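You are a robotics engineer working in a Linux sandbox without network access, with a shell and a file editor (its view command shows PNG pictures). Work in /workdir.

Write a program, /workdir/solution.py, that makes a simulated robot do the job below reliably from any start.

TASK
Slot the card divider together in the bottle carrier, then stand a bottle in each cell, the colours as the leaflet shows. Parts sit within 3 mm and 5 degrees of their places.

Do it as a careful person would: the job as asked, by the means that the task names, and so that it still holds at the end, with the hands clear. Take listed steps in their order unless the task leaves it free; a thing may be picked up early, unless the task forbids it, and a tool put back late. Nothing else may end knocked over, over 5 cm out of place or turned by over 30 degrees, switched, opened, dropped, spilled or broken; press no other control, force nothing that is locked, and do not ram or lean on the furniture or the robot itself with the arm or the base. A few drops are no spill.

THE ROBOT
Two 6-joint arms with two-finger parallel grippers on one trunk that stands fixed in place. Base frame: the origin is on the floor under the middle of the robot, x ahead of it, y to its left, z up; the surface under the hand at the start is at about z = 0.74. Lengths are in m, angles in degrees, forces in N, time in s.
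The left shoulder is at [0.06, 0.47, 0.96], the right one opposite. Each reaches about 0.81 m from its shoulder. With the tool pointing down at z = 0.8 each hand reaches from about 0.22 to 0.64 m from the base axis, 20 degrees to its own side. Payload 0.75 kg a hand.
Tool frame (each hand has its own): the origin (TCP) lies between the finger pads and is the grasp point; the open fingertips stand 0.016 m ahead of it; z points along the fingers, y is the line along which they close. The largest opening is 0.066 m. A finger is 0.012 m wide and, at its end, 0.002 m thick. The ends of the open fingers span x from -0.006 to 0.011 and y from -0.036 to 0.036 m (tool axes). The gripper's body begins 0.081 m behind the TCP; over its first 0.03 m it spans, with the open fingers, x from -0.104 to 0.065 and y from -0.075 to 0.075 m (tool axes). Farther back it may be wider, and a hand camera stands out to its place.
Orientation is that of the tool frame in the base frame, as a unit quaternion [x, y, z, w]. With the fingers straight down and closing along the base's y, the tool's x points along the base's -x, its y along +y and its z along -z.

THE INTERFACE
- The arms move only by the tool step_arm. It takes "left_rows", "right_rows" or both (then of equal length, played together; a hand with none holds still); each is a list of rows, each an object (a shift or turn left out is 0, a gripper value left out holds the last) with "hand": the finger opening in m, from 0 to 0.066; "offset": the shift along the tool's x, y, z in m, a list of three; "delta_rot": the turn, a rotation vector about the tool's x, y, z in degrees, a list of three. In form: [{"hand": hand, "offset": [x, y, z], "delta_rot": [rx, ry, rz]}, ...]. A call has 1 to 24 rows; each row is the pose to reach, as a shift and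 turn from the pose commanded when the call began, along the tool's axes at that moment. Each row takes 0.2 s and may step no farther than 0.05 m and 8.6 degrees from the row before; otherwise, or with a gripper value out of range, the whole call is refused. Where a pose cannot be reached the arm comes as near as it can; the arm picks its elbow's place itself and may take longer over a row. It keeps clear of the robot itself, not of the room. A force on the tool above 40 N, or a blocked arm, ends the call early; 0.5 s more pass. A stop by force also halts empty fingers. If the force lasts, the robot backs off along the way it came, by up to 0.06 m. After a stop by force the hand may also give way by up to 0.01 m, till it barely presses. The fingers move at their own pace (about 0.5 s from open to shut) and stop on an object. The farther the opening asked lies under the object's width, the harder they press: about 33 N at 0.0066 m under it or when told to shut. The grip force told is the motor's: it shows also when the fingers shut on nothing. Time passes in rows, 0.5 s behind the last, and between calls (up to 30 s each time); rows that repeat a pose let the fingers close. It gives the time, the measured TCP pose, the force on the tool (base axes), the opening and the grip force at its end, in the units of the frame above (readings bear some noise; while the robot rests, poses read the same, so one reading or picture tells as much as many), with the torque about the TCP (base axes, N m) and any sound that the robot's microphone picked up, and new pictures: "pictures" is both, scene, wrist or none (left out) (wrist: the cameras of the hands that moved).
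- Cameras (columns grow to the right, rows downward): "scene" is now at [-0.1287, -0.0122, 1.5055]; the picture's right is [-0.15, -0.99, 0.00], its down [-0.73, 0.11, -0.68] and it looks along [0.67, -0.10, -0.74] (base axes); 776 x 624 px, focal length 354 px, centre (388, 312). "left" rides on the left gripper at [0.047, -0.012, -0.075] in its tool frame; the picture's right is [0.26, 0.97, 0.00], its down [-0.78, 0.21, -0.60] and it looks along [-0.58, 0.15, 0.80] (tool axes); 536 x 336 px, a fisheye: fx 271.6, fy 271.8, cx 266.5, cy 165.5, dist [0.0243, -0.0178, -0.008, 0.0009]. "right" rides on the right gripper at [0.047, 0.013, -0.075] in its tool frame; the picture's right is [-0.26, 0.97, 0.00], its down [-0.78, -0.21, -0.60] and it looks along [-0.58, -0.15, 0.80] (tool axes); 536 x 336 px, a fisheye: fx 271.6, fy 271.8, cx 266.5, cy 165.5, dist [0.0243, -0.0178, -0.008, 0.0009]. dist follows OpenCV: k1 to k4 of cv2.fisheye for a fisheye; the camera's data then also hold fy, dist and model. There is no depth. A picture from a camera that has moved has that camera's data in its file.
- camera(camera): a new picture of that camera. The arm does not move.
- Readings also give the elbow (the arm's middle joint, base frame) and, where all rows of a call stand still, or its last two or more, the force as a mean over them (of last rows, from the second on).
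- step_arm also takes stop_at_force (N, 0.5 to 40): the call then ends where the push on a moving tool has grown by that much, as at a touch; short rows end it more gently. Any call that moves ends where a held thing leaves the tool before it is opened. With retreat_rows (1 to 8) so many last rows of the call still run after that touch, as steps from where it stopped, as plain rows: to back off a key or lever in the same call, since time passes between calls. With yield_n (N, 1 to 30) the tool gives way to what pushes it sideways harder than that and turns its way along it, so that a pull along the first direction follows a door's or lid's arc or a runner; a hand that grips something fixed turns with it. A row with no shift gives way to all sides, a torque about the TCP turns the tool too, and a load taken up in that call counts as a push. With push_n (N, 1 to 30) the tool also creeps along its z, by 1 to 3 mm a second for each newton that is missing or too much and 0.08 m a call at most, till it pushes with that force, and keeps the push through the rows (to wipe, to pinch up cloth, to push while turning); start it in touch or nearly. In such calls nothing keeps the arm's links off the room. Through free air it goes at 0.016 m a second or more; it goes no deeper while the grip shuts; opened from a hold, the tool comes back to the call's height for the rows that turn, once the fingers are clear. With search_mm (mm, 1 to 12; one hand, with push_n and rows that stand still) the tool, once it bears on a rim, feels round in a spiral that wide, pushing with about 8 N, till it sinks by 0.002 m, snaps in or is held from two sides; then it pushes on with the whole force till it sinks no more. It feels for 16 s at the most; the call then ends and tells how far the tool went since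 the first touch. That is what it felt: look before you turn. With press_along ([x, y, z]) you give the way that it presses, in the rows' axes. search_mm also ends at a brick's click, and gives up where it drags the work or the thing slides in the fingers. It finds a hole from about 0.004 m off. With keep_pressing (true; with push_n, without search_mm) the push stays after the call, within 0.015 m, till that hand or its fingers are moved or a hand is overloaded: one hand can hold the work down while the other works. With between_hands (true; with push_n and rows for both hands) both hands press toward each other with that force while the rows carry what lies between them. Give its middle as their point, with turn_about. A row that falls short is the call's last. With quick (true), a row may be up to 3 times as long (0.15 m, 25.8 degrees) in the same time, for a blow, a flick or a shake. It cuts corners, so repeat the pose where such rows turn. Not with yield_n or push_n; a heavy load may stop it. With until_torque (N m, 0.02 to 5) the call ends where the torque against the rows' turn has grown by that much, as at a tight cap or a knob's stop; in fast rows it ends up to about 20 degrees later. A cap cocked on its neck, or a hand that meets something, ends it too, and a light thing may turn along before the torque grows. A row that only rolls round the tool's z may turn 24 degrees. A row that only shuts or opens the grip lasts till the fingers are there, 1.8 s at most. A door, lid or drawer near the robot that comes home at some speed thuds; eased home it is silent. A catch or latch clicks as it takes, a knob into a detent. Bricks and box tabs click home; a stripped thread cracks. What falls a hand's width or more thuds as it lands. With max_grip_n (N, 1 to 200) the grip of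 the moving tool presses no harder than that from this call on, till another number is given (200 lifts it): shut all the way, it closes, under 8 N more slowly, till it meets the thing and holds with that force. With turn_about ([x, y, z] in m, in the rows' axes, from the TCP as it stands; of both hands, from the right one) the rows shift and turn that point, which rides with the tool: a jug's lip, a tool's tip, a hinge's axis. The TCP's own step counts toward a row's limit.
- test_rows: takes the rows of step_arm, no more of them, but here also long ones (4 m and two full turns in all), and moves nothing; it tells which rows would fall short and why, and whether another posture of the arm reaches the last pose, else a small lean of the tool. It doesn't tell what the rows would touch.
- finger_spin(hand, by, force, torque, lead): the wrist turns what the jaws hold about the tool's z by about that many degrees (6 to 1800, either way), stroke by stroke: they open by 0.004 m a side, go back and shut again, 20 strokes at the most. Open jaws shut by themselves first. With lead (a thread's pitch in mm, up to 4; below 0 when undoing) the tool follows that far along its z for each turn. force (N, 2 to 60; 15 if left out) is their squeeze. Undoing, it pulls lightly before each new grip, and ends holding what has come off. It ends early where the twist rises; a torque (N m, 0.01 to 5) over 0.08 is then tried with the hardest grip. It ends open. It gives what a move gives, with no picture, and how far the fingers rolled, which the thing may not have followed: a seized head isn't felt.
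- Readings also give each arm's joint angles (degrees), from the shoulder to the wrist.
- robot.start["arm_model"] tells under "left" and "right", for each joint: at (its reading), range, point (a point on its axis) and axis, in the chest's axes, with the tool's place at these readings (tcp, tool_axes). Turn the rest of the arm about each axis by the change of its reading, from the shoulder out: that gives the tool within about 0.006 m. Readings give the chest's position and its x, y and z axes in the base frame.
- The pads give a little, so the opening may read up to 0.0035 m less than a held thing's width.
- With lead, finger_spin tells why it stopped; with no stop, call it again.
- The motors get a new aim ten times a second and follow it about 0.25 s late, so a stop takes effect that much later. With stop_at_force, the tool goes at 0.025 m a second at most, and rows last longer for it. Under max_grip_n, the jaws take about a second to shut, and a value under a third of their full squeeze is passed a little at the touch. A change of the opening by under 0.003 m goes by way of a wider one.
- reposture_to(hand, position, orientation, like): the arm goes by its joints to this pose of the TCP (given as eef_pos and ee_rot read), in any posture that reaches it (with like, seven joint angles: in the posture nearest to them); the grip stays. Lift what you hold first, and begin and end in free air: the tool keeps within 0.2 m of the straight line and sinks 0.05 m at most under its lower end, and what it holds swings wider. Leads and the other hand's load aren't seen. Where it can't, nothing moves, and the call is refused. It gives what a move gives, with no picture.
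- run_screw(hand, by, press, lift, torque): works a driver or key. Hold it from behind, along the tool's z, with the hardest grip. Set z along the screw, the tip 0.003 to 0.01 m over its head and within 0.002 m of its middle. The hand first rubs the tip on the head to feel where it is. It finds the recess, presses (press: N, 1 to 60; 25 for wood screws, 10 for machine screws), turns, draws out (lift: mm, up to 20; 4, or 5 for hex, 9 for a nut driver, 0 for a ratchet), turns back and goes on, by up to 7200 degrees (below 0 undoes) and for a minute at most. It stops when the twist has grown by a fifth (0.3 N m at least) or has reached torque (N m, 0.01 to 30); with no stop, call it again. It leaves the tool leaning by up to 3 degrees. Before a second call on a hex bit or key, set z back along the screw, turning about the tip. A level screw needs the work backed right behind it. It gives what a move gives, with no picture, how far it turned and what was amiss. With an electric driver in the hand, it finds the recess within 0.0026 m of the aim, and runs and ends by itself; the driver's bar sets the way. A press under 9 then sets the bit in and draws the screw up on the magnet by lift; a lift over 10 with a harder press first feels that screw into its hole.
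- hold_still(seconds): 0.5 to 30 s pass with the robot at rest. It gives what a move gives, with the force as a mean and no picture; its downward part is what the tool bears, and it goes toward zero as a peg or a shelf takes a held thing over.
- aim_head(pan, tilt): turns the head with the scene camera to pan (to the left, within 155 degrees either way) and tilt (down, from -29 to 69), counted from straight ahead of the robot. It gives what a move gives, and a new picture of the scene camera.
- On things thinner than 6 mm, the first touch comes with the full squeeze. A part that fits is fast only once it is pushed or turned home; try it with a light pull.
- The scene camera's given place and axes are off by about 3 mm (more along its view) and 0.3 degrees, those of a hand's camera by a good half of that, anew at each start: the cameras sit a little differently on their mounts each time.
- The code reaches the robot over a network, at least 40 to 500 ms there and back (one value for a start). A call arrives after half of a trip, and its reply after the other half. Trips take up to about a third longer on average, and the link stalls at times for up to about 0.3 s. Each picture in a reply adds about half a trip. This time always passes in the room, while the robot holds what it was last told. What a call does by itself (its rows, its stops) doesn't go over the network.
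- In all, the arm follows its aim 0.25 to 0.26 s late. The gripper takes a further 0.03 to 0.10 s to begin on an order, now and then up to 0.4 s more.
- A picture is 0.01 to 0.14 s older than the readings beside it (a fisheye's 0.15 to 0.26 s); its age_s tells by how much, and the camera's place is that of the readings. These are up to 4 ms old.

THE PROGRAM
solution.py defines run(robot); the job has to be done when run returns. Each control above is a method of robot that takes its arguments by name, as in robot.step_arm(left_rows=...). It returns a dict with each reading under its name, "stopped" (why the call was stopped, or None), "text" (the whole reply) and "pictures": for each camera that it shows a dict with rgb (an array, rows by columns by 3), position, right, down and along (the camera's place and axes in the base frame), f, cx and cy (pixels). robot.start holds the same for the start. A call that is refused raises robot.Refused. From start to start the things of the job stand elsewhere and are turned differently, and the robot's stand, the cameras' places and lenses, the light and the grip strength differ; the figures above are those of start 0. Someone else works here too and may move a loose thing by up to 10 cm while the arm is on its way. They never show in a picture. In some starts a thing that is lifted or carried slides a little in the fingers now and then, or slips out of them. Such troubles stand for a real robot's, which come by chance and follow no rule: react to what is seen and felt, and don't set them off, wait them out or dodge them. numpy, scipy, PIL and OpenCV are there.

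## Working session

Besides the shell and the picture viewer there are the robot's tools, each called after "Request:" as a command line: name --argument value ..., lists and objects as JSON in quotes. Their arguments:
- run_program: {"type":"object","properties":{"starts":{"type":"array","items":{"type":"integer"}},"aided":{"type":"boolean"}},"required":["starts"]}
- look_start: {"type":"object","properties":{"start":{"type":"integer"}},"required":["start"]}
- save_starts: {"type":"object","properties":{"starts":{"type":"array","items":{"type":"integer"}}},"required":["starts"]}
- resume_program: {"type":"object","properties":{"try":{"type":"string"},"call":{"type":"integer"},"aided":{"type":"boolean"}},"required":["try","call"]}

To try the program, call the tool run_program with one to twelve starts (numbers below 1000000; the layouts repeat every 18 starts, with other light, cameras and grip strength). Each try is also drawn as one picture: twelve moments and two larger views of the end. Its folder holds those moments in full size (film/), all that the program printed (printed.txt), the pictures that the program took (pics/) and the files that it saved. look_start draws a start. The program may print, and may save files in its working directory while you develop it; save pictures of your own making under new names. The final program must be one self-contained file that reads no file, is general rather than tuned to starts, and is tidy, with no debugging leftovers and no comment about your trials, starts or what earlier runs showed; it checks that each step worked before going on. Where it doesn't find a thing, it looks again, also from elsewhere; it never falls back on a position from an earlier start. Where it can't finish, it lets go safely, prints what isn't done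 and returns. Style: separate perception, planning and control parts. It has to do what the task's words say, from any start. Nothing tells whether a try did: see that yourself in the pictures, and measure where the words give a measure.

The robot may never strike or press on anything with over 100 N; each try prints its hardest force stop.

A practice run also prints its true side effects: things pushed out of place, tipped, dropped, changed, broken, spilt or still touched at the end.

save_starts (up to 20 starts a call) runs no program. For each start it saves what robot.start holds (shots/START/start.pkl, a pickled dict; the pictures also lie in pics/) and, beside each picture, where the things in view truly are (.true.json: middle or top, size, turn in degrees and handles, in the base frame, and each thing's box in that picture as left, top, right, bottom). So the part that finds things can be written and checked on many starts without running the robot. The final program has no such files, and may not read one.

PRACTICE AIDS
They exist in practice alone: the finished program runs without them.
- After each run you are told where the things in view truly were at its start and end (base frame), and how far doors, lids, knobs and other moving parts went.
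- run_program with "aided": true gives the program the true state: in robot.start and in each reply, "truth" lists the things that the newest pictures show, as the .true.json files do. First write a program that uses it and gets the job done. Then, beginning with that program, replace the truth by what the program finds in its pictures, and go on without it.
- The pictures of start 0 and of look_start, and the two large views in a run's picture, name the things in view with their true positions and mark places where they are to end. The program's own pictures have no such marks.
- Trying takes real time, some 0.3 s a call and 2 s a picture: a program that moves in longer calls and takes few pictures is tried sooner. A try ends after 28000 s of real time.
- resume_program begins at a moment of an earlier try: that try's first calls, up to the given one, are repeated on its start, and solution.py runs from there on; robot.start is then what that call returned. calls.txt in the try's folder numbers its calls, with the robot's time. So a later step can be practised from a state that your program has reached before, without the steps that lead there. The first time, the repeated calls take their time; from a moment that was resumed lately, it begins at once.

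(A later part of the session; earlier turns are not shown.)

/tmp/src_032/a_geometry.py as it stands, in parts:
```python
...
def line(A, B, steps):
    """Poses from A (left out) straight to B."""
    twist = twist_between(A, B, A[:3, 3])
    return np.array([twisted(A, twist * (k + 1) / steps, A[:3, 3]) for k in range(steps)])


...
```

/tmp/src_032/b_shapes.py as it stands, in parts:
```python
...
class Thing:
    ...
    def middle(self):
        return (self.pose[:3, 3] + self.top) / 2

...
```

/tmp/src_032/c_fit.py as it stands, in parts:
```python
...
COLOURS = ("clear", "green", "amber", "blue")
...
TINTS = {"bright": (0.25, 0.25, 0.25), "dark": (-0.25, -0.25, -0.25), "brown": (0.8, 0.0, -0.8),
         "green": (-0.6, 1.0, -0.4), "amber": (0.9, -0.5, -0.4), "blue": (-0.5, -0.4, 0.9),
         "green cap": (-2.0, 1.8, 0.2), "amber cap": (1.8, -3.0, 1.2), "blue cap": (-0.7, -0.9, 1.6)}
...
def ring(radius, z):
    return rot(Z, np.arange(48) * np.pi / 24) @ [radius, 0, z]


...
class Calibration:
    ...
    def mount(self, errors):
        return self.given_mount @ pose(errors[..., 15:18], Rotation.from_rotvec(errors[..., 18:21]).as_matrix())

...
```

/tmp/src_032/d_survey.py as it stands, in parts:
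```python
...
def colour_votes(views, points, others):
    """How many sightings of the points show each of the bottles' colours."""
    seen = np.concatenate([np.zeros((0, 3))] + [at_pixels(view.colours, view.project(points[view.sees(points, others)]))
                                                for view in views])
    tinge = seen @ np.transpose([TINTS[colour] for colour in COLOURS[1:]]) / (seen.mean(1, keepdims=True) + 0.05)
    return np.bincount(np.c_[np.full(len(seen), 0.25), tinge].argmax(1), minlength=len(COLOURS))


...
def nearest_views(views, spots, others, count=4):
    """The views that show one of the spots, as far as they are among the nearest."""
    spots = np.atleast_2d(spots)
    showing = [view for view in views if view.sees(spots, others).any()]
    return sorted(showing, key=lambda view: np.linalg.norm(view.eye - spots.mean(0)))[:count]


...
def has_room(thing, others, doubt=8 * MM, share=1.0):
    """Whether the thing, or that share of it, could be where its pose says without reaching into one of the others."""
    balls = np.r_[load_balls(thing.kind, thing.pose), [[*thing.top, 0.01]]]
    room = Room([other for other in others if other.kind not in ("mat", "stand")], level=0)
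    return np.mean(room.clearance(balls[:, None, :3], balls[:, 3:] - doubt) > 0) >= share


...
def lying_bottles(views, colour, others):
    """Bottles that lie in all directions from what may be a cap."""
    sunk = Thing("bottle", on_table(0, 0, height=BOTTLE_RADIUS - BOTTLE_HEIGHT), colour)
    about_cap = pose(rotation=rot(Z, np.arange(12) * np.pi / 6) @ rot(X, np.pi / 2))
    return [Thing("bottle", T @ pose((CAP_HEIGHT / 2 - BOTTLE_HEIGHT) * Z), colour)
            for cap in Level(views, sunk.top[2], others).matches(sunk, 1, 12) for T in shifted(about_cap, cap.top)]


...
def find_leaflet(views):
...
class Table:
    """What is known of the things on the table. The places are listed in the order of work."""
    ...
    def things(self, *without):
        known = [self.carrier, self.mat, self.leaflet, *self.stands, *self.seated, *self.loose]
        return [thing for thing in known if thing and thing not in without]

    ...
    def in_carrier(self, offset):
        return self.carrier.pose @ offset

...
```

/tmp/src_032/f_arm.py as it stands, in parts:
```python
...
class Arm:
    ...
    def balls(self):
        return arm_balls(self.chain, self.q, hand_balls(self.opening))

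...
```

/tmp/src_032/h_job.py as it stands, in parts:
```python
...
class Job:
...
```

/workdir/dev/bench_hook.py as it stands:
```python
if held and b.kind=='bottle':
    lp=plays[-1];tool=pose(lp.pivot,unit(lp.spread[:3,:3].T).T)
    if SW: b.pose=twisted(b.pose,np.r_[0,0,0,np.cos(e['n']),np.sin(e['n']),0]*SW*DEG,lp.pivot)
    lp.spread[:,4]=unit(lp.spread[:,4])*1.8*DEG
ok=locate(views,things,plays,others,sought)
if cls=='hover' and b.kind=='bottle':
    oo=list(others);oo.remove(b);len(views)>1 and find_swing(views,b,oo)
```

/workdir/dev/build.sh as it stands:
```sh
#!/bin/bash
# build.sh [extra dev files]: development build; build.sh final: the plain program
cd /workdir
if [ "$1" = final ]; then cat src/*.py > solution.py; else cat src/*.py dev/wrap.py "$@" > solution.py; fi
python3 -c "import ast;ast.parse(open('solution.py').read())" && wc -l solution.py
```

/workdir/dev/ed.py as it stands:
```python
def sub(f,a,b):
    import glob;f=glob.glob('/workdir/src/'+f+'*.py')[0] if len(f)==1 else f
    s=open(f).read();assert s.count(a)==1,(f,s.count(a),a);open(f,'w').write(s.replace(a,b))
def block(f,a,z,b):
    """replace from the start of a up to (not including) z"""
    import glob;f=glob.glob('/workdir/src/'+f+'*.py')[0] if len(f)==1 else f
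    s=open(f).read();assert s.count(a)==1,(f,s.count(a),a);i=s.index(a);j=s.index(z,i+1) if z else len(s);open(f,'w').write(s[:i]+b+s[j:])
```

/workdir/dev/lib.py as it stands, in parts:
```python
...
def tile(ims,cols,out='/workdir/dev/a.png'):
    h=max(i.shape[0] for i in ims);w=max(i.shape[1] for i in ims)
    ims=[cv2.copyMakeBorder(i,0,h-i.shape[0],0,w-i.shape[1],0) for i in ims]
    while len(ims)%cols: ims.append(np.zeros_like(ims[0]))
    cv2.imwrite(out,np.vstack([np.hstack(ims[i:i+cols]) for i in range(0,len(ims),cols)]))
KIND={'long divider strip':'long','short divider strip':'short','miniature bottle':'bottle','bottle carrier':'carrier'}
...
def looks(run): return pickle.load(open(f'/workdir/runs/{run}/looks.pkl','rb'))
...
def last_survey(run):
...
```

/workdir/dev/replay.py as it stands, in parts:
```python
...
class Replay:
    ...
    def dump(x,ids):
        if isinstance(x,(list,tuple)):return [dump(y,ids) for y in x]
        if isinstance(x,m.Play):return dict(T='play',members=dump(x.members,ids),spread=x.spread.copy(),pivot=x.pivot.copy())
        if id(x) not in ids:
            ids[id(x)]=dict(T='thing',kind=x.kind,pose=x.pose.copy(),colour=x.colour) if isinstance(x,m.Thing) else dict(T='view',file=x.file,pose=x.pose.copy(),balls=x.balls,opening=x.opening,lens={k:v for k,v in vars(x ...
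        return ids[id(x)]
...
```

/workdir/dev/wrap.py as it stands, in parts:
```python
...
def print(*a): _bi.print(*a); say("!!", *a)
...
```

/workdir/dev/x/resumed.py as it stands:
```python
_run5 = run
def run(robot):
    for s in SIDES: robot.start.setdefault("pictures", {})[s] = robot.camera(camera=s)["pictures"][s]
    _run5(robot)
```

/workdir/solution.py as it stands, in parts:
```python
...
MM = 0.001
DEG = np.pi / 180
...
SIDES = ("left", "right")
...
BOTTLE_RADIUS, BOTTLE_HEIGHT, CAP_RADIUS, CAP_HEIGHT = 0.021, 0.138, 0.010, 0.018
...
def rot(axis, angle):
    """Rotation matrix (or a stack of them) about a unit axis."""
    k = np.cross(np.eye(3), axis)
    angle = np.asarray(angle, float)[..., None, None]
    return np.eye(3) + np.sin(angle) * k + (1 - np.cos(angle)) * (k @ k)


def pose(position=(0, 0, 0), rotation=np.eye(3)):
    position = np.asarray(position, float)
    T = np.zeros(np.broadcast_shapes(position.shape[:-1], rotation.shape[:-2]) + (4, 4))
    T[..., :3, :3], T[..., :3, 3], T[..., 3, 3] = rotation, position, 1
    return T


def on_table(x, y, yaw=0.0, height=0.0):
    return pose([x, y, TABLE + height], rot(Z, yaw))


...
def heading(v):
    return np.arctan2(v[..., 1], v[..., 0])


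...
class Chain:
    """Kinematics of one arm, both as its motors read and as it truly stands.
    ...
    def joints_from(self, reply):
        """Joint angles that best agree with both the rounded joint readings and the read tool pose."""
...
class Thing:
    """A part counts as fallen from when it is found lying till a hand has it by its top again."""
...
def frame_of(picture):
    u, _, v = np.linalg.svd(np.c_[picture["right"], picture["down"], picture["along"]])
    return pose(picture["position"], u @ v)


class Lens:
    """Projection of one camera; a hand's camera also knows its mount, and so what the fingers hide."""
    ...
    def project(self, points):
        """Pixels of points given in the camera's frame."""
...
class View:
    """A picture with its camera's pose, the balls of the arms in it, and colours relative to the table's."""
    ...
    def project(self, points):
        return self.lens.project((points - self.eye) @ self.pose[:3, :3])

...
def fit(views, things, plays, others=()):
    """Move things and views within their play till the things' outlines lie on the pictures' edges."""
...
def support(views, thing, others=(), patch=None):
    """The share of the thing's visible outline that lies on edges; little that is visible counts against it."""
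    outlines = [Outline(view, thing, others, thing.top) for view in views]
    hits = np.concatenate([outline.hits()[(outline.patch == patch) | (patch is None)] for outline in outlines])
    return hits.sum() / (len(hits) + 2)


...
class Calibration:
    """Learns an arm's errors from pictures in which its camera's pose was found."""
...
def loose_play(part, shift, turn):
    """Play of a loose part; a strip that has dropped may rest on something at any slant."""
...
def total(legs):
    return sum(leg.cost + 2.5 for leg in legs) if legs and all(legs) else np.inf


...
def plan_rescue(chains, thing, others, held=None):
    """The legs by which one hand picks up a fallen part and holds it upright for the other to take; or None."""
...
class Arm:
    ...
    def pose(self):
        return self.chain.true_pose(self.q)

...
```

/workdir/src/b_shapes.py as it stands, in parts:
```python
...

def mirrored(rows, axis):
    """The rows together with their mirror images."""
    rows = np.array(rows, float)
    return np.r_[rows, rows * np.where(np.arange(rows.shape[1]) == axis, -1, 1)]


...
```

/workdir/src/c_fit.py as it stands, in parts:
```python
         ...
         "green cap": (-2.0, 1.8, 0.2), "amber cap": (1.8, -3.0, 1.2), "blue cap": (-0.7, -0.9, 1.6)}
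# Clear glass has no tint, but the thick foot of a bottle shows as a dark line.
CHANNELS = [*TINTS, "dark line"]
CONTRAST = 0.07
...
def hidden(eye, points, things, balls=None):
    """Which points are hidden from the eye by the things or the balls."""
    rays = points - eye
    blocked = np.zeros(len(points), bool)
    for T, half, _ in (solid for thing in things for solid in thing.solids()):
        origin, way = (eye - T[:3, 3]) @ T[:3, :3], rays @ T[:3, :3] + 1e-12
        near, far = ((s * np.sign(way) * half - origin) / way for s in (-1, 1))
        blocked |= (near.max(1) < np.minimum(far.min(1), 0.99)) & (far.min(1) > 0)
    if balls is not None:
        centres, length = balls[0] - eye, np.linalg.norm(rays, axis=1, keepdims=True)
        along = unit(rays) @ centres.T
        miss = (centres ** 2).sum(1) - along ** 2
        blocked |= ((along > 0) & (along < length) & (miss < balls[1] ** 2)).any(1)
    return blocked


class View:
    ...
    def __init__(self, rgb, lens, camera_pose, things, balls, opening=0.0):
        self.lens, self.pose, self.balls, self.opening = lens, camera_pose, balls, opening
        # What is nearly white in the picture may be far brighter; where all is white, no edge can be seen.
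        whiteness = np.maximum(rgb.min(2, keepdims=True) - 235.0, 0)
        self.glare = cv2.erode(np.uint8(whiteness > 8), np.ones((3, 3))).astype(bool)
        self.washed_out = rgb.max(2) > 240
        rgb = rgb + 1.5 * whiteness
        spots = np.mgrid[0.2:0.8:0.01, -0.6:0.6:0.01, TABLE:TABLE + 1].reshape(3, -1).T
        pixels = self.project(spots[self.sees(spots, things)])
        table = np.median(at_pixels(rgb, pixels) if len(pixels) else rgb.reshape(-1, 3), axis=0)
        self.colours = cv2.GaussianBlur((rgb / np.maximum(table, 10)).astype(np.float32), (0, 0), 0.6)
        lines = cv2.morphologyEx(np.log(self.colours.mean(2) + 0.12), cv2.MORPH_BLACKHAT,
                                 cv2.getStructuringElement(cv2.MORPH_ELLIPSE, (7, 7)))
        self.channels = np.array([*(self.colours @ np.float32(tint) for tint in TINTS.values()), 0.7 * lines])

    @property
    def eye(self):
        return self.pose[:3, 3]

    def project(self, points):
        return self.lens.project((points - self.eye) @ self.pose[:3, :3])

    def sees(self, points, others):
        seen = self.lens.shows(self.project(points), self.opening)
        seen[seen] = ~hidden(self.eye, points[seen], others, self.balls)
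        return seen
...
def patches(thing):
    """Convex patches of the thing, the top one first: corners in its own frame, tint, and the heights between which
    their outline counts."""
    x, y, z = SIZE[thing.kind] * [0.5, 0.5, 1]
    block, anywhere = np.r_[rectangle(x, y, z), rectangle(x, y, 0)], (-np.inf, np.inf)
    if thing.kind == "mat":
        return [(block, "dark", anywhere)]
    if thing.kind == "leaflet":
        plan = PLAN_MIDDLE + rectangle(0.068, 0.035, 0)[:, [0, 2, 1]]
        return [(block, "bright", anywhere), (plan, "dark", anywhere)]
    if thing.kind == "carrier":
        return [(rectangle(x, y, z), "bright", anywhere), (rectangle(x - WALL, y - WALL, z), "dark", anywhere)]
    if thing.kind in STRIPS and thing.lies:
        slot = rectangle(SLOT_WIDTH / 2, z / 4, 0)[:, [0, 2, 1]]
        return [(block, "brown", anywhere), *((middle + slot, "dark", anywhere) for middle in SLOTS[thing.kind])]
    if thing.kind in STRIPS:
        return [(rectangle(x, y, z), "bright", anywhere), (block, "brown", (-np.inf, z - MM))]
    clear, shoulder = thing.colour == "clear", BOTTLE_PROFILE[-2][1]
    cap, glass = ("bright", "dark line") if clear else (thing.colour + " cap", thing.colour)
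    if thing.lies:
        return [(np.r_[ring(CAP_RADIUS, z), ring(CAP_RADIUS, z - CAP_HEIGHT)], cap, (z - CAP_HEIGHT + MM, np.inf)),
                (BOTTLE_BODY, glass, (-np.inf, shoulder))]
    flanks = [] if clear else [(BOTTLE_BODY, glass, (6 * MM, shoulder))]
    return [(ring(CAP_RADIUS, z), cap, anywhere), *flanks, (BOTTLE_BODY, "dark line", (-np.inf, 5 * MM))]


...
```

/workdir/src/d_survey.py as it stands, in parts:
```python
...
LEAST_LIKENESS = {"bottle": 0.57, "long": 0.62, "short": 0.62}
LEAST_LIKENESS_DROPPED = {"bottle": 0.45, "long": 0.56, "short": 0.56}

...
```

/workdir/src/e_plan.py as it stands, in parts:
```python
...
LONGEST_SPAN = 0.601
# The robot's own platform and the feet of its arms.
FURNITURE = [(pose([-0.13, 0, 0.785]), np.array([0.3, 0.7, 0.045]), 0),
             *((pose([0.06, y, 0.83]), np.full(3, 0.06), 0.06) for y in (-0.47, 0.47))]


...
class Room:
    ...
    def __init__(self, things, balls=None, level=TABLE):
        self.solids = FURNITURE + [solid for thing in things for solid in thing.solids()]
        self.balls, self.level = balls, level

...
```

View /workdir/dev/m419.png

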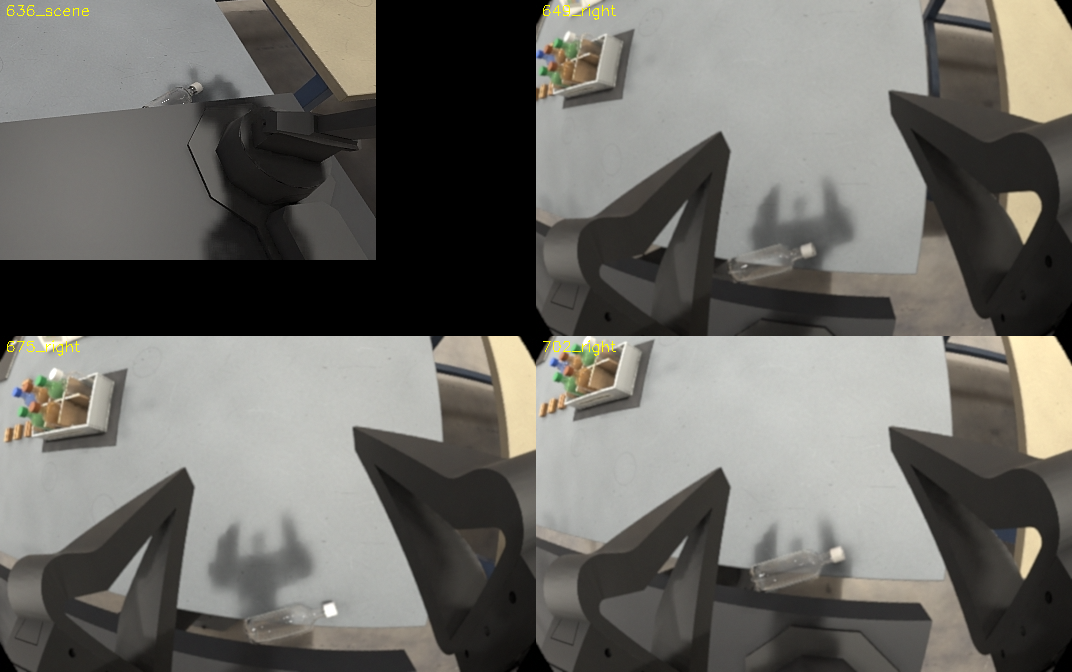

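```bash
cd /workdir && cat > dev/q419.py <<'E'
import sys,json,pickle,cv2,numpy as np
sys.path.insert(0,'/workdir')
from solution import *
np.set_printoptions(precision=3,suppress=True)
start,_=pickle.load(open('runs/032_start330/log.pkl','rb'))
chains=[Chain(s,start) for s in SIDES]
def pic(n):
    p=json.load(open(f'runs/033_start419/pics/{n}.json'));p['rgb']=cv2.imread(f'runs/033_start419/pics/{n}.png')[...,::-1].copy();return p
car=Thing('carrier',on_table(.565,.05,-np.pi/2,.002));others=[car]
p=pic('636_scene');scene=View(p['rgb'],Lens(p),frame_of(p),others,None)
cal=Calibration(chains[1],chains[1].joints_from(start),start['pictures']['right'])
def at(v,px):
    g=np.mgrid[.1:.4:.001,-.6:-.25:.001,.761:1.7].reshape(3,-1).T
    return g[np.linalg.norm(v.project(g)-px,axis=1).argmin()]
def lying(cap,foot):
    a=heading(cap-foot)
    return Thing('bottle',pose(cap,rot(Z,a+np.pi/2)@rot(X,np.pi/2))@pose((CAP_HEIGHT/2-BOTTLE_HEIGHT)*Z),'clear',True)
for n,cap,foot in (('636_scene',(597,387),(545,407)),('649_right',(272,250),(195,270)),('675_right',(330,273),(246,295)),('702_right',(302,218),(217,240))):
    p=pic(n);v=scene if 'scene' in n else View(p['rgb'],Lens(p,cal.lens.mount),frame_of(p),others,None,.066)
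    b=lying(at(v,cap),at(v,foot));m=b.middle
    fit([v],[b],[loose_play(b,4*MM,3*DEG)],others)
    print(n,m,b.middle,b.pose[:3,2],[round(support([v],b,others,k),2) for k in (0,1)])
    if v is scene:B=b
for x in (.218,.24,.28):
  for y in (-.42,-.25,0):
    r=[]
    for a in (-70,-90,0,180,45):
        d=rot(Z,a*DEG)@X;m=np.array([x,y,.761]);b=lying(m+.06*d,m-.069*d)
        l=plan_rescue(chains,b,others);r.append(round(float(total(l)),1))
    print(x,y,r)
E
OMP_NUM_THREADS=1 python3 dev/q419.py
```

```text
636_scene [ 0.227 -0.427  0.761] [ 0.227 -0.424  0.761] [ 0.256 -0.967  0.   ] [np.float32(0.67), np.float32(0.08)]
649_right [ 0.22  -0.42   0.761] [ 0.221 -0.417  0.761] [ 0.308 -0.951  0.   ] [np.float32(0.73), np.float32(0.03)]
675_right [ 0.222 -0.417  0.761] [ 0.223 -0.415  0.761] [ 0.315 -0.949  0.   ] [np.float32(0.8), np.float32(0.03)]
702_right [ 0.221 -0.421  0.761] [ 0.221 -0.419  0.761] [ 0.307 -0.952  0.   ] [np.float32(0.82), np.float32(0.05)]
0.218 -0.42 [11.6, 10.8, 9.4, 9.7, 11.8]
0.218 -0.25 [11.5, 10.7, 9.1, 8.2, 12.0]
0.218 0 [11.5, 10.7, 8.9, 7.8, 11.7]
0.24 -0.42 [9.9, 9.8, 9.3, 9.4, 9.3]
0.24 -0.25 [9.7, 8.9, 8.6, 8.1, 9.2]
0.24 0 [9.6, 8.7, 8.3, 7.8, 8.8]
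0.28 -0.42 [8.8, 8.7, 9.2, 9.2, 9.1]
0.28 -0.25 [8.1, 8.0, 8.4, 8.0, 8.6]
0.28 0 [7.8, 7.8, 8.0, 7.8, 7.9]
```

```bash
cd /workdir && sed -n '216,240p' src/c_fit.py; cat > dev/clear.py <<'E'
"""collect pictures of lying clear bottles from aided runs"""
import glob,pickle,os,cv2,numpy as np
out=[]
for r in sorted(glob.glob('/workdir/runs/*')):
    if not os.path.exists(r+'/log.pkl'): continue
    try: s,log=pickle.load(open(r+'/log.pkl','rb'))
    except Exception: continue
    names=sorted((f for f in os.listdir(r+'/pics') if f.endswith('png') and not f.startswith('000')),key=lambda f:int(f.split('_')[0]))
    for i,e in enumerate(log):
        if len(e)!=3 or not isinstance(e[2],dict): continue
        for c in e[2].get('pictures') or {}:
            if not names: break
            f=names.pop(0)
            for t in e[2].get('truth') or []:
                if 'miniature' in t['name'] and t.get('tilt',0)>80 and abs(t['centre'][2]-.761)<.003: out.append((r,f,i,t))
print(len(out),out[0])
import collections
print(collections.Counter((o[0][14:],tuple(np.round(o[3]['centre'][:2],1).tolist())) for o in out))
pickle.dump(out,open('/tmp/lying.pkl','wb'))
E
python3 dev/clear.py
```

```text
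    def match(self, twists, stride):
        """How much of the outline lies on edges after each of the twists, roughly."""
        image, part = self.view.channels, slice(None, None, stride)
        pixels = np.float32(self.pixels[part]) + np.tensordot(np.float32(twists), np.float32(self.motion[part]), (1, 2))
        levels = []
        for side in (-2, 2):
            spot = (pixels + np.float32(side * self.normals[part] + 0.5)).astype(np.int32)
            levels.append(image[self.tint[part], spot[..., 1].clip(0, image.shape[1] - 1),
                                spot[..., 0].clip(0, image.shape[2] - 1)])
        contrast = np.tanh((levels[0] - levels[1]) / (3 * CONTRAST))
        return np.where(self.either_way[part], np.abs(contrast), contrast).sum(1)

    def hits(self):
        """For each point, whether it lies on an edge."""
        offsets, strength = self.edges(2)
        return (np.abs(offsets) < 1.3) * strength


def coarse_search(outlines, motions):
    """The values of unit normal unknowns that best lay the outlines on edges; motions map them to twists."""
    slopes = np.concatenate([outline.motion @ motion for outline, motion in zip(outlines, motions)])
    _, travel, axes = np.linalg.svd(slopes.reshape(-1, slopes.shape[-1]) / np.sqrt(len(slopes)), full_matrices=False)
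    stride, random = len(slopes) // 140 + 1, np.random.default_rng(0)

811 ('/workdir/runs/010_start0', '419_right.png', 376, {'name': 'miniature bottle', 'centre': [0.624, -0.353, 0.762], 'size': [0.044, 0.044, 0.138], 'yaw': -133.0, 'tilt': 90, 'foot_top_z': [0.733, 0.791]})
Counter({('015_start48', (0.6, -0.2)): 63, ('016_start61', (0.6, -0.0)): 48, ('013_start32', (0.3, -0.1)): 46, ('016_start66', (0.4, -0.1)): 40, ('016_start65', (0.6, -0.1)): 33, ('015_start55', (0.6, -0.2)): 31, ('016_start65', (0.3, 0.1)): 25, ('014_start39', (0.3, -0.2)): 21, ('015_start54', (0.5, -0.3)): 21, ('014_start36', (0.6, -0.1)): 19, ('014_start40', (0.4, -0.3)): 19, ('014_start42', (0.6, -0.3)): 19, ('014_start43', (0.4, -0.2)): 19, ('014_start34', (0.6, -0.0)): 17, ('014_start37', (0.6, -0.0)): 17, ('016_start58', (0.6, -0.3)): 17, ('014_start34', (0.5, -0.2)): 15, ('014_start35', (0.6, -0.2)): 15, ('014_start36', (0.3, -0.3)): 15, ('014_start36', (0.4, -0.3)): 15, ('014_start37', (0.6, 0.1)): 15, ('014_start38', (0.3, -0.2)): 15, ('014_start39', (0.5, -0.2)): 15, ('014_start40', (0.2, -0.4)): 15, ('014_start44', (0.6, -0.1)): 15, ('014_start35', (0.6, -0.1)): 13, ('014_start40', (0.6, -0.1)): 13, ('014_start44', (0.6, -0.3)): 13, ('015_start52', (0.3, -0.2)): 12, ('015_start47', (0.7, -0.4)): 11, ('015_start48', (0.6, -0.4)): 11, ('015_start49', (0.3, -0.1)): 11, ('015_start52', (0.5, -0.2)): 11, ('015_start54', (0.5, -0.1)): 11, ('015_start54', (0.6, -0.2)): 11, ('016_start58', (0.7, -0.2)): 11, ('016_start58', (0.3, 0.6)): 11, ('016_start59', (0.4, 0.1)): 11, ('016_start59', (0.3, -0.6)): 11, ('016_start61', (0.6, -0.3)): 11, ('016_start63', (0.4, -0.1)): 11, ('016_start63', (0.3, -0.0)): 11, ('028_start311', (0.4, -0.1)): 11, ('032_start320', (0.6, -0.1)): 11, ('014_start35', (0.6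, -0.3)): 2, ('014_start36', (0.4, -0.2)): 2, ('010_start0', (0.6, -0.4)): 1})
```

```bash
cd /workdir && ls runs/*/looks.pkl | sed 's/runs.//; s/.looks.pkl//; s/_start/:/' | tr '\n' ' '; echo; cat dev/lib.py | cut -c1-260 | head -60; head -c 1500 dev/bench.py; nproc
```

```text
009:0 009:13 009:2 009:6 010:0 010:10 010:11 010:12 010:4 010:5 010:6 010:7 010:8 010:9 011:14 011:15 011:16 011:17 011:18 011:19 011:21 011:22 011:23 011:24 014:34 014:35 014:36 014:37 014:38 014:39 014:40 014:42 014:43 014:44 015:45 015:46 015:47 015:48 015:49 015:50 015:52 015:54 015:55 015:57 026:300 026:302 026:303 026:304 026:305 026:306 026:307 027:300 
import glob,pickle,sys,time,json
for _f in sorted(glob.glob(__import__('os').environ.get('SRC','/workdir/src')+'/*.py')): exec(compile(open(_f).read(),_f,'exec'))
np.set_printoptions(precision=2,suppress=True,linewidth=200)
U=np.r_[[MM]*3,[DEG]*3]
def paint(view,things,others=(),sc=1,mask=True,text=''):
    im=np.clip(view.colours*120,0,255).astype(np.uint8)[...,::-1]
    im=cv2.resize(im,None,fx=sc,fy=sc,interpolation=cv2.INTER_CUBIC)
    if mask:
        m=cv2.resize(view.lens.mask(view.opening).astype(np.uint8),None,fx=sc,fy=sc)
        cv2.drawContours(im,cv2.findContours(m,cv2.RETR_LIST,cv2.CHAIN_APPROX_SIMPLE)[0],-1,(255,128,0),1)
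    for t in things:
        o=Outline(view,t,list({*things,*others}),t.top)
        for (u,v),h in zip(o.pixels,o.hits()):
            cv2.circle(im,(int(((u+.5)*sc-.5)*16),int(((v+.5)*sc-.5)*16)),12,(0,255,255) if h>.5 else (0,0,255),-1,cv2.LINE_AA,4)
    cv2.putText(im,text,(5,15),0,.5,(0,255,255))
    return im
def tile(ims,cols,out='/workdir/dev/a.png'):
    h=max(i.shape[0] for i in ims);w=max(i.shape[1] for i in ims)
    ims=[cv2.copyMakeBorder(i,0,h-i.shape[0],0,w-i.shape[1],0) for i in ims]
    while len(ims)%cols: ims.append(np.zeros_like(ims[0]))
    cv2.imwrite(out,np.vstack([np.hstack(ims[i:i+cols]) for i in range(0,len(ims),cols)]))
KIND={'long divider strip':'long','short divider strip':'short','miniature bottle':'bottle','bottle carrier':'carrier'}
def layout(i):
    seen={}
    for f in glob.glob(f'/workdir/shots/{i%18}/pics/*.true.json'):
        for t in json.load(open(f))['things']:
            if t['name'] in KIND:seen[tuple(t['centre'])]=Thing(KIND[t['name']],on_table(*t['centre'][:2],t['yaw']*DEG,.002*('carr' in t['name'])))
    return list(seen.values())
import os
GAIN=float(os.environ.get('GAIN',1))
def spoil(im,f):
    if GAIN==1:return im
    g=GAIN**(.5 if 'scene' in f else 1)
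    return np.clip(im*g+np.random.default_rng(0).normal(0,2.5*(GAIN<1),im.shape),0,255).astype(np.uint8)
def revive(x,ids=None):
    if ids is None:
        ids={'o':[]}
        if isinstance(x,list):ids['o']=revive(x[3] if len(x)==5 else x[1],ids)
    if isinstance(x,list):return [revive(y,ids) for y in x]
    if x['T']=='play':return Play(revive(x['members'],ids),x['spread'],x['pivot'])
    if id(x) not in ids:
        if x['T']=='thing':ids[id(x)]=Thing(x['kind'],x['pose'],x['colour'])
        else:
            L=Lens.__new__(Lens);L.__dict__.update(x['lens'],masks={});v=ids[id(x)]=View(spoil(cv2.imread(x['file'])[...,::-1],x['file']),L,x['pose'],ids['o'],x['balls'],x['opening']);v.file=x['file']
    return ids[id(x)]
def looks(run): return pickle.load(open(f'/workdir/runs/{run}/looks.pkl','rb'))
def plan_state(run,e):
    st=pickle.load(open(f'/workdir/runs/{run}/log.pkl','rb'))[0];ch=[Chain(s,st) for s in SIDES];t=Table()
    for c,x in zip(ch,e['errors']):c.errors=x.copy()
    (t.carrier,t.mat,t.leaflet),t.stands,t.loose,parts=revive(e['table'],{})
    for p,a,c in zip(t.places,parts,e['colours']):p.colour=c;p.part=a[0] if a else None
    return ch,t
def last_survey(run):
    run,n=(run+':99999').split(':')[:2];e=[e for e in looks(run) if e['what']=='parts' and e['n']<=int(n)][-1]
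    views,others,scene=revive(e['args']);log=pickle.load(open(f'/workdir/runs/{run}/log.pkl','rb'))[1][:e['n']];truth={}
    k=max(i for i,c in enumerate(log) if c[0]=='aim_head')
    for t in [t for c in log[k:] if isinstance(c[2],dict) for t in c[2].get('truth') or []]:
        if t['name'] in KIND and 'carr' not in t['name']:
            truth={k:v for k,v in truth.items() if v['name']!=t['name'] or np.linalg.norm(np.subtract(k,t['centre']))>.015};truth[tuple(t['centre'])]=t
    return views,others,scene,list(truth.values())
"""bench.py [swivel deg] [kinds]: refit stored looks with current source; errors against truth by class"""
from lib import *
from multiprocessing import Pool
import collections,os
cv2.setNumThreads(1)
SW=float(sys.argv[1]) if len(sys.argv)>1 else 0;SEL=sys.argv[2].split(',') if len(sys.argv)>2 else None
RUNS=[r.split('/')[-2] for r in sorted(glob.glob('/workdir/runs/%s/looks.pkl'%os.environ.get('R','010*')))]
def one(a):
    run,e=a;views,things,plays,others,sought=revive(e['args']);b=things[0];car=[t for t in others if t.kind=='carrier'][0]
    held=b in plays[0].members;z=b.pose[2,3]-TABLE;cls=('hover' if z>.04 and car in things else 'incell' if car in things else 'carried') if held else 'seat' if car in things else 'take'
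    if SW and cls not in('hover','carried'):return
    exec(open('/workdir/dev/bench_hook.py').read(),globals(),locals_:=dict(locals()));ok=locals_['ok']
    tr=lambda t:min([x for x in e['truth'] if KIND.get(x['name'])==t.kind] or [None],key=lambda x:x and np.linalg.norm(carry(t.pose,Z*SIZE[t.kind][2]/2)-x['centre']))
    x,c=tr(b),tr(car)
    if not x or not c:return
    err=(carry(b.pose,Z*SIZE[b.kind][2]/2)-x['centre']-np.r_[car.pose[:2,3]-c['centre'][:2],0])/MM
    return (cls,b.colour or b.kind),(np.hypot(*err[:2]),abs(err[2]),abs(lean(b.pose)/DEG-x['tilt']),ok,support(views,b,others,0),support(views,b,others,1)),f"{run}:{e['n']}"
if __name__=='__main__':
    J=[(r,e) for r in RUNS for e in looks(r) if e['what']=='look' and (t:=e['args'][1][0])['kin2
```

```bash
cd /workdir/dev && cat > cl1.py <<'E'
from lib import *
cases=[];ims=[]
def lying(m,a,colour):
    return Thing('bottle',pose(m,rot(Z,a+np.pi/2)@rot(X,np.pi/2))@pose(-BOTTLE_HEIGHT/2*Z),colour,True)
for run in [r.split('/')[-2] for r in sorted(glob.glob('/workdir/runs/01[45]*/looks.pkl'))]:
    done=[]
    for e in looks(run):
        if e['what']!='parts' or e['n']<100: continue
        views,others,scene,truth=last_survey(f"{run}:{e['n']}")
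        for t in truth:
            if 'mini' in t['name'] and t['tilt']>80 and not any(np.linalg.norm(np.subtract(d,t['centre']))<.03 for d in done):
                done.append(t['centre']);m=np.r_[t['centre'][:2],.761];near=nearest_views(views,m,others)
                if not near: continue
                best=None
                for c in COLOURS:
                    for a in (t['yaw']+np.arange(4)*90)*DEG:
                        b=lying(m,a,c)
                        v=colour_votes(near,m+ring(.008,0),others)
                        best=COLOURS[v.argmax()]
                cases.append((run,e['n'],t['centre'],best))
                if best=='clear':
                    for v in near[:2]+[scene]:
                        u,w=v.project(m);im=cv2.imread(v.file);s=60 if v is scene else 130
                        im=cv2.resize(cv2.getRectSubPix(im,(s,s),(float(u),float(w))),(250,250),interpolation=cv2.INTER_CUBIC);cv2.putText(im,run[-2:],(5,15),0,.5,(0,0,255));ims.append(im)
pickle.dump(cases,open('/tmp/cl_cases.pkl','wb'));print(len(cases),[(c[0][-2:],c[3]) for c in cases])
for n,c,s in (('636_scene',(572,398),70),('675_right',(290,283),130),('702_right',(262,228),130)):
    ims.append(cv2.resize(cv2.getRectSubPix(cv2.imread(f'/workdir/runs/033_start419/pics/{n}.png'),(s,s),c),(250,250),interpolation=cv2.INTER_CUBIC))
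tile(ims[-24:],6)
E
OMP_NUM_THREADS=1 python3 cl1.py
```

```text
33 [('34', 'clear'), ('34', 'amber'), ('34', 'clear'), ('35', 'green'), ('35', 'amber'), ('36', 'clear'), ('36', 'green'), ('36', 'amber'), ('36', 'blue'), ('37', 'amber'), ('37', 'blue'), ('38', 'green'), ('39', 'clear'), ('39', 'blue'), ('40', 'clear'), ('40', 'amber'), ('40', 'blue'), ('42', 'clear'), ('42', 'blue'), ('43', 'clear'), ('44', 'clear'), ('44', 'amber'), ('44', 'blue'), ('47', 'amber'), ('48', 'clear'), ('48', 'amber'), ('49', 'amber'), ('52', 'amber'), ('52', 'amber'), ('54', 'amber'), ('54', 'green'), ('54', 'green'), ('55', 'amber')]
```

View /workdir/dev/a.png

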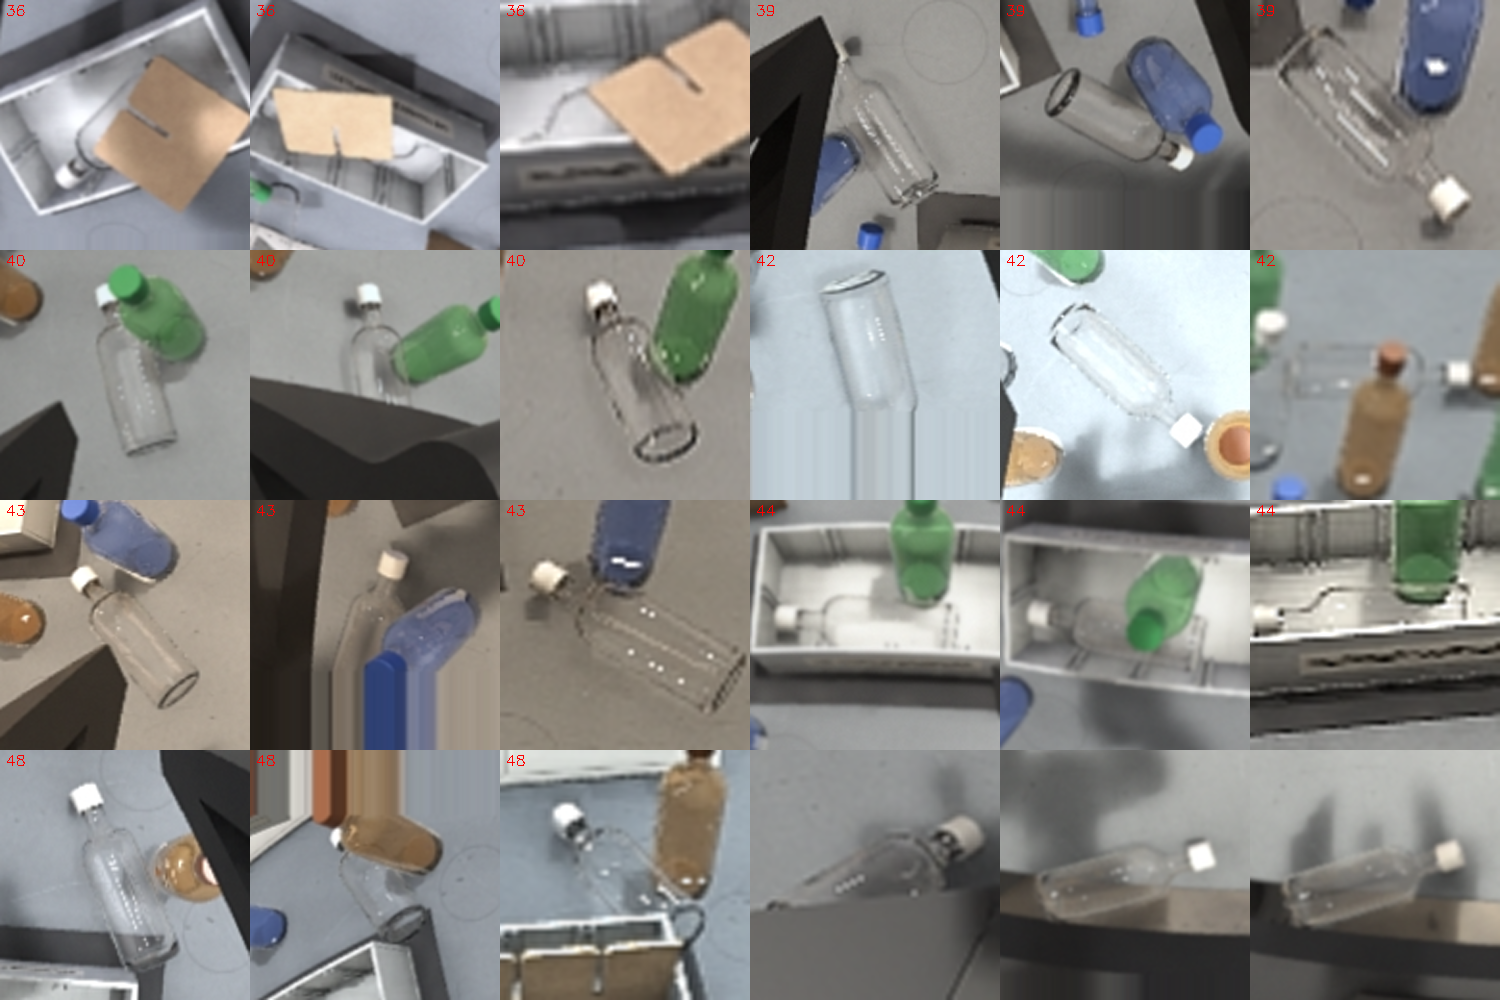

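```bash
cd /workdir/dev && cat > cl2.py <<'E'
from lib import *
cv2.setNumThreads(1)
def case419(names):
    start,_=pickle.load(open('/workdir/runs/032_start330/log.pkl','rb'));mount={s:Calibration(Chain(s,start),Chain(s,start).joints_from(start),start['pictures'][s]).lens.mount for s in SIDES}
    t=Table();t.carrier=Thing('carrier',on_table(.565,.05,-np.pi/2,.002));t.mat=Thing('mat',on_table(.565,.05,-np.pi/2))
    for p in t.places[:10]:p.part=Thing(p.kind,t.in_carrier(p.offset),'clear'*(p.kind=='bottle'))
    t.loose=[Thing('bottle',on_table(.794,-.309),'blue')]
    def view(n):
        f=f'/workdir/runs/033_start419/pics/{n}';p=json.load(open(f+'.json'));p['rgb']=cv2.imread(f+'.png')[...,::-1].copy()
        return View(p['rgb'],Lens(p,mount.get(n[4:])),frame_of(p),t.things(),None,.066)
    scene=view('636_scene');t.leaflet=find_leaflet([scene])
    return [view(f'{n}_right') for n in names],t.things(),scene
def cases():
    for k in (4,8,12):
        yield '419_%d'%k,(*case419([640,643,646,649,666,669,672,675,692,695,699,702][:k]),[.221,-.42])
    for run,n,c,colour in pickle.load(open('/tmp/cl_cases.pkl','rb')):
        if (colour=='clear')!=(run[-2:] in('36','44')) and colour=='clear' or run[-2:] in ('38','47','49','55'):
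            views,others,scene,truth=last_survey(f'{run}:{n}')
            others=others+[Thing(KIND[t['name']],on_table(*t['centre'][:2],t['yaw']*DEG),'clear') for t in truth if t['tilt']<10]
            yield run[-2:]+colour,(views,others,scene,c[:2])
def rate(views,scene,others,c):
    guesses=lying_bottles([*views,scene],'clear',others);rating=Counter();S={}
    for shift,turn,kept in ((8*MM,6*DEG,6),(4*MM,3*DEG,6)):
        first=dict(rating);rating.clear()
        for thing in guesses:
            near=nearest_views(views,thing.middle,others)
            if near and has_room(thing,others,2*shift):
                fit([*near,scene],[thing],[loose_play(thing,shift,turn)],others)
                S[thing]=s=[support([*near,scene],thing,others,k) for k in (0,1)]+[support(near,thing,others)]
                rating[thing]=min(np.sqrt(s[0]*s[1]),1.5*s[2])
        guesses=[t for t,_ in rating.most_common(kept)]
    all_=Counter({**first,**rating}).most_common();d=lambda t:np.linalg.norm(t.middle[:2]-c)/MM
    return [[(round(float(r),2),round(d(t)),np.array(S[t])) for t,r in all_ if (d(t)<12)==k][:1] for k in (True,False)]
if __name__=='__main__':
  for name,(views,others,scene,c) in cases():
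    base=[v.channels[-1].copy() for v in (*views,scene)]
    for g in map(float,sys.argv[1:]):
        for v,b in zip((*views,scene),base):v.channels[-1]=b*g
        print(name,g,'noise %.3f %.3f'%(np.median(base[0]),np.median(base[-1])),*rate(views,scene,others,c),flush=True)
E
export OMP_NUM_THREADS=1; python3 cl2.py 1 > /tmp/g1.txt & python3 cl2.py 2.5 > /tmp/g2.txt; wait; sort /tmp/g1.txt /tmp/g2.txt | sed 's/array//g; s/, dtype=float32//g; s/[][(),]//g'
```

```text
34clear 1.0 noise 0.002 0.004 0.57 4 0.79 0.41 0.51 0.43 300 0.5  0.36 0.42
34clear 1.0 noise 0.002 0.004  0.57 148 0.79 0.41 0.51
34clear 2.5 noise 0.002 0.004 0.71 4 0.8  0.63 0.67 0.6 300 0.5  0.72 0.68
34clear 2.5 noise 0.002 0.004  0.71 148 0.8  0.63 0.67
38green 1.0 noise 0.001 0.003  0.38 581 0.33 0.44 0.45
38green 2.5 noise 0.001 0.003  0.46 499 0.33 0.64 0.62
39clear 1.0 noise 0.002 0.004 0.67 3 0.71 0.63 0.66 0.44 676 0.73 0.26 0.41
39clear 2.5 noise 0.002 0.004 0.71 3 0.69 0.72 0.74 0.56 617 0.5  0.62 0.58
40clear 1.0 noise 0.001 0.004 0.52 8 0.55 0.5  0.51 0.41 520 0.8  0.21 0.38
40clear 2.5 noise 0.001 0.004 0.61 8 0.55 0.68 0.7  0.48 520 0.8  0.28 0.44
419_12 1.0 noise 0.001 0.003 0.24 11 0.61 0.09 0.19 0.31 686 0.44 0.22 0.38
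419_12 2.5 noise 0.001 0.003 0.32 10 0.61 0.17 0.26 0.31 687 0.44 0.22 0.38
419_4 1.0 noise 0.001 0.003 0.28 1 0.68 0.11 0.27 0.26 690 0.5  0.13 0.25
419_4 2.5 noise 0.001 0.003 0.39 4 0.68 0.22 0.39 0.27 689 0.2  0.36 0.29
419_8 1.0 noise 0.001 0.003 0.22 11 0.46 0.11 0.19 0.31 686 0.44 0.22 0.38
419_8 2.5 noise 0.001 0.003 0.3 11 0.51 0.18 0.26 0.29 689 0.38 0.22 0.23
42clear 1.0 noise 0.002 0.002 0.57 4 0.69 0.48 0.53 0.28 475 0.54 0.14 0.23
42clear 2.5 noise 0.002 0.002 0.73 4 0.69 0.77 0.77 0.31 60 0.43 0.23 0.22
43clear 1.0 noise 0.002 0.004 0.57 5 0.8  0.4  0.53 0.34 115 0.49 0.24 0.32
43clear 2.5 noise 0.002 0.004 0.7 5 0.8  0.61 0.71 0.51 531 0.47 0.55 0.56
47amber 1.0 noise 0.002 0.003  0.52 286 0.78 0.35 0.42
47amber 2.5 noise 0.002 0.003  0.55 486 0.6  0.51 0.55
48clear 1.0 noise 0.002 0.003 0.53 4 0.76 0.36 0.45 0.39 174 0.28 0.53 0.54
48clear 2.5 noise 0.002 0.003 0.66 4 0.76 0.58 0.63 0.49 177 0.43 0.55 0.53
49amber 1.0 noise 0.002 0.004  0.37 662 0.66 0.21 0.32
49amber 2.5 noise 0.002 0.004  0.55 662 0.67 0.46 0.53
55amber 1.0 noise 0.003 0.003  0.27 261 0.37 0.2  0.21
55amber 2.5 noise 0.003 0.003  0.35 261 0.35 0.35 0.35
```

```bash
cd /workdir/dev && cat > cl3.py <<'E'
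from cl2 import *
import lib
g,k,mid=map(float,sys.argv[1:4])
h0=lib.hidden
class P:
    def solids(s):return [(pose([-0.13, 0, 0.785]), np.array([0.3, 0.55, 0.04]), 0)]
lib.hidden=lambda eye,p,things,balls=None:h0(eye,p,[*things,P()],balls)
for name,(views,others,scene,c) in cases():
    for v in (*views,scene):v.channels[-1]=v.channels[-1]*g-k*np.abs(np.log((v.colours.mean(2)+.12)/(mid+.12)))
    print(name,g,k,*rate(views,scene,others,c),flush=True)
E
export OMP_NUM_THREADS=1; python3 cl3.py 1 0.5 0.7 > /tmp/g1.txt & python3 cl3.py 1.5 1.2 0.7 > /tmp/g2.txt; wait; sort /tmp/g1.txt /tmp/g2.txt | sed 's/array//g; s/, dtype=float32//g; s/[][(),]//g'
```

```text
34clear 1.0 0.5 0.69 4 0.8  0.59 0.64 0.56 74 0.61 0.51 0.6 
34clear 1.0 0.5  0.69 148 0.8  0.59 0.64
34clear 1.5 1.2 0.71 4 0.77 0.65 0.67 0.59 74 0.61 0.57 0.61
34clear 1.5 1.2  0.71 148 0.77 0.65 0.67
38green 1.0 0.5  0.45 559 0.53 0.39 0.49
38green 1.5 1.2  0.49 558 0.61 0.4  0.5 
39clear 1.0 0.5 0.66 3 0.68 0.65 0.68 0.53 405 0.61 0.46 0.5 
39clear 1.5 1.2 0.69 2 0.68 0.7  0.71 0.54 406 0.53 0.55 0.54
40clear 1.0 0.5 0.57 7 0.55 0.6  0.62 0.38 519 0.8  0.18 0.34
40clear 1.5 1.2 0.6 7 0.55 0.66 0.67 0.47 518 0.79 0.28 0.43
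419_12 1.0 0.5 0.53 2 0.61 0.45 0.52 0.41 707 0.5  0.34 0.42
419_12 1.5 1.2 0.56 1 0.65 0.48 0.55 0.46 708 0.5  0.43 0.5 
419_4 1.0 0.5 0.52 2 0.67 0.41 0.51 0.34 58 0.47 0.25 0.34
419_4 1.5 1.2 0.58 3 0.68 0.49 0.57 0.38 59 0.47 0.31 0.4 
419_8 1.0 0.5 0.5 1 0.49 0.5  0.53 0.34 614 0.5  0.24 0.27
419_8 1.5 1.2 0.51 2 0.51 0.52 0.56 0.34 614 0.5  0.23 0.25
42clear 1.0 0.5 0.7 4 0.69 0.72 0.74 0.38 285 0.46 0.31 0.32
42clear 1.5 1.2 0.74 4 0.69 0.79 0.79 0.43 728 0.42 0.44 0.47
43clear 1.0 0.5 0.65 5 0.8  0.53 0.65 0.4 363 0.62 0.26 0.31
43clear 1.5 1.2 0.7 6 0.8  0.61 0.72 0.44 21 0.66 0.3  0.43
47amber 1.0 0.5  0.43 285 0.64 0.29 0.36
47amber 1.5 1.2  0.46 272 0.73 0.29 0.41
48clear 1.0 0.5 0.57 4 0.76 0.43 0.51 0.41 187 0.33 0.51 0.48
48clear 1.5 1.2 0.6 6 0.76 0.48 0.55 0.44 188 0.33 0.59 0.59
49amber 1.0 0.5  0.48 488 0.51 0.44 0.49
49amber 1.5 1.2  0.5 488 0.51 0.48 0.52
55amber 1.0 0.5  0.39 498 0.39 0.4  0.36
55amber 1.5 1.2  0.46 498 0.48 0.44 0.41
```

```bash
cd /workdir/dev && PYTHONPATH=.:$PYTHONPATH python3 - <<'E'
from ed import *
F='''# The robot's own platform and the feet of its arms.
FURNITURE = [(pose([-0.13, 0, 0.785]), np.array([0.3, 0.7, 0.045]), 0),
             *((pose([0.06, y, 0.83]), np.full(3, 0.06), 0.06) for y in (-0.47, 0.47))]
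'''
sub('e',F,'')
sub('e','FURNITURE + [solid for thing in things for solid in thing.solids()]','solids_among(things)')
sub('b','def mirrored(',F+'''

def solids_among(things):
    return FURNITURE + [solid for thing in things for solid in thing.solids()]


def mirrored(''')
sub('c','in (solid for thing in things for solid in thing.solids()):','in solids_among(things):')
sub('c','hidden from the eye by the things or the balls.','hidden from the eye by the things, the furniture or the balls.')
sub('c','''# Clear glass has no tint, but the thick foot of a bottle shows as a dark line.
CHANNELS = [*TINTS, "dark line"]''','''# Clear glass has no tint, but its edges show as dark lines, and it greys what is behind it.
CHANNELS = [*TINTS, "dark line", "clear"]''')
block('c','        lines = cv2.morphologyEx','''
    @property
    def eye''','''        shade = np.log(self.colours.mean(2) + 0.12)
        lines = 0.7 * cv2.morphologyEx(shade, cv2.MORPH_BLACKHAT, cv2.getStructuringElement(cv2.MORPH_ELLIPSE, (7, 7)))
        self.channels = np.array([*(self.colours @ np.float32(tint) for tint in TINTS.values()),
                                  lines, lines - 0.5 * np.abs(shade + 0.2)])
''')
sub('c','''    cap, glass = ("bright", "dark line") if clear else (thing.colour + " cap", thing.colour)
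''','''    cap, glass = "bright" if clear else thing.colour + " cap", thing.colour
''')
sub('d','{"bottle": 0.45, "long": 0.56','{"bottle": 0.47, "long": 0.56')
E
cat > x/r419.py <<'E'
_fc = Job.find_carrier
def _find(job):
    _fc(job); t = job.table
    if not t.seated:
        for p in t.places[:4]: p.part = Thing(p.kind, t.in_carrier(p.offset))
        job.surveys = 1
Job.find_carrier = _find
MOST_TROUBLES = 3
E
cd ..; awk 'length>120' src/*.py; dev/build.sh dev/x/resumed.py dev/x/r419.py; grep aim_head runs/033_start419/calls.txt | head -4
```

```text
2456 solution.py
5 11.4 s aim_head
244 434.3 s aim_head
583 999.3 s aim_head
663 1206.8 s aim_head
```

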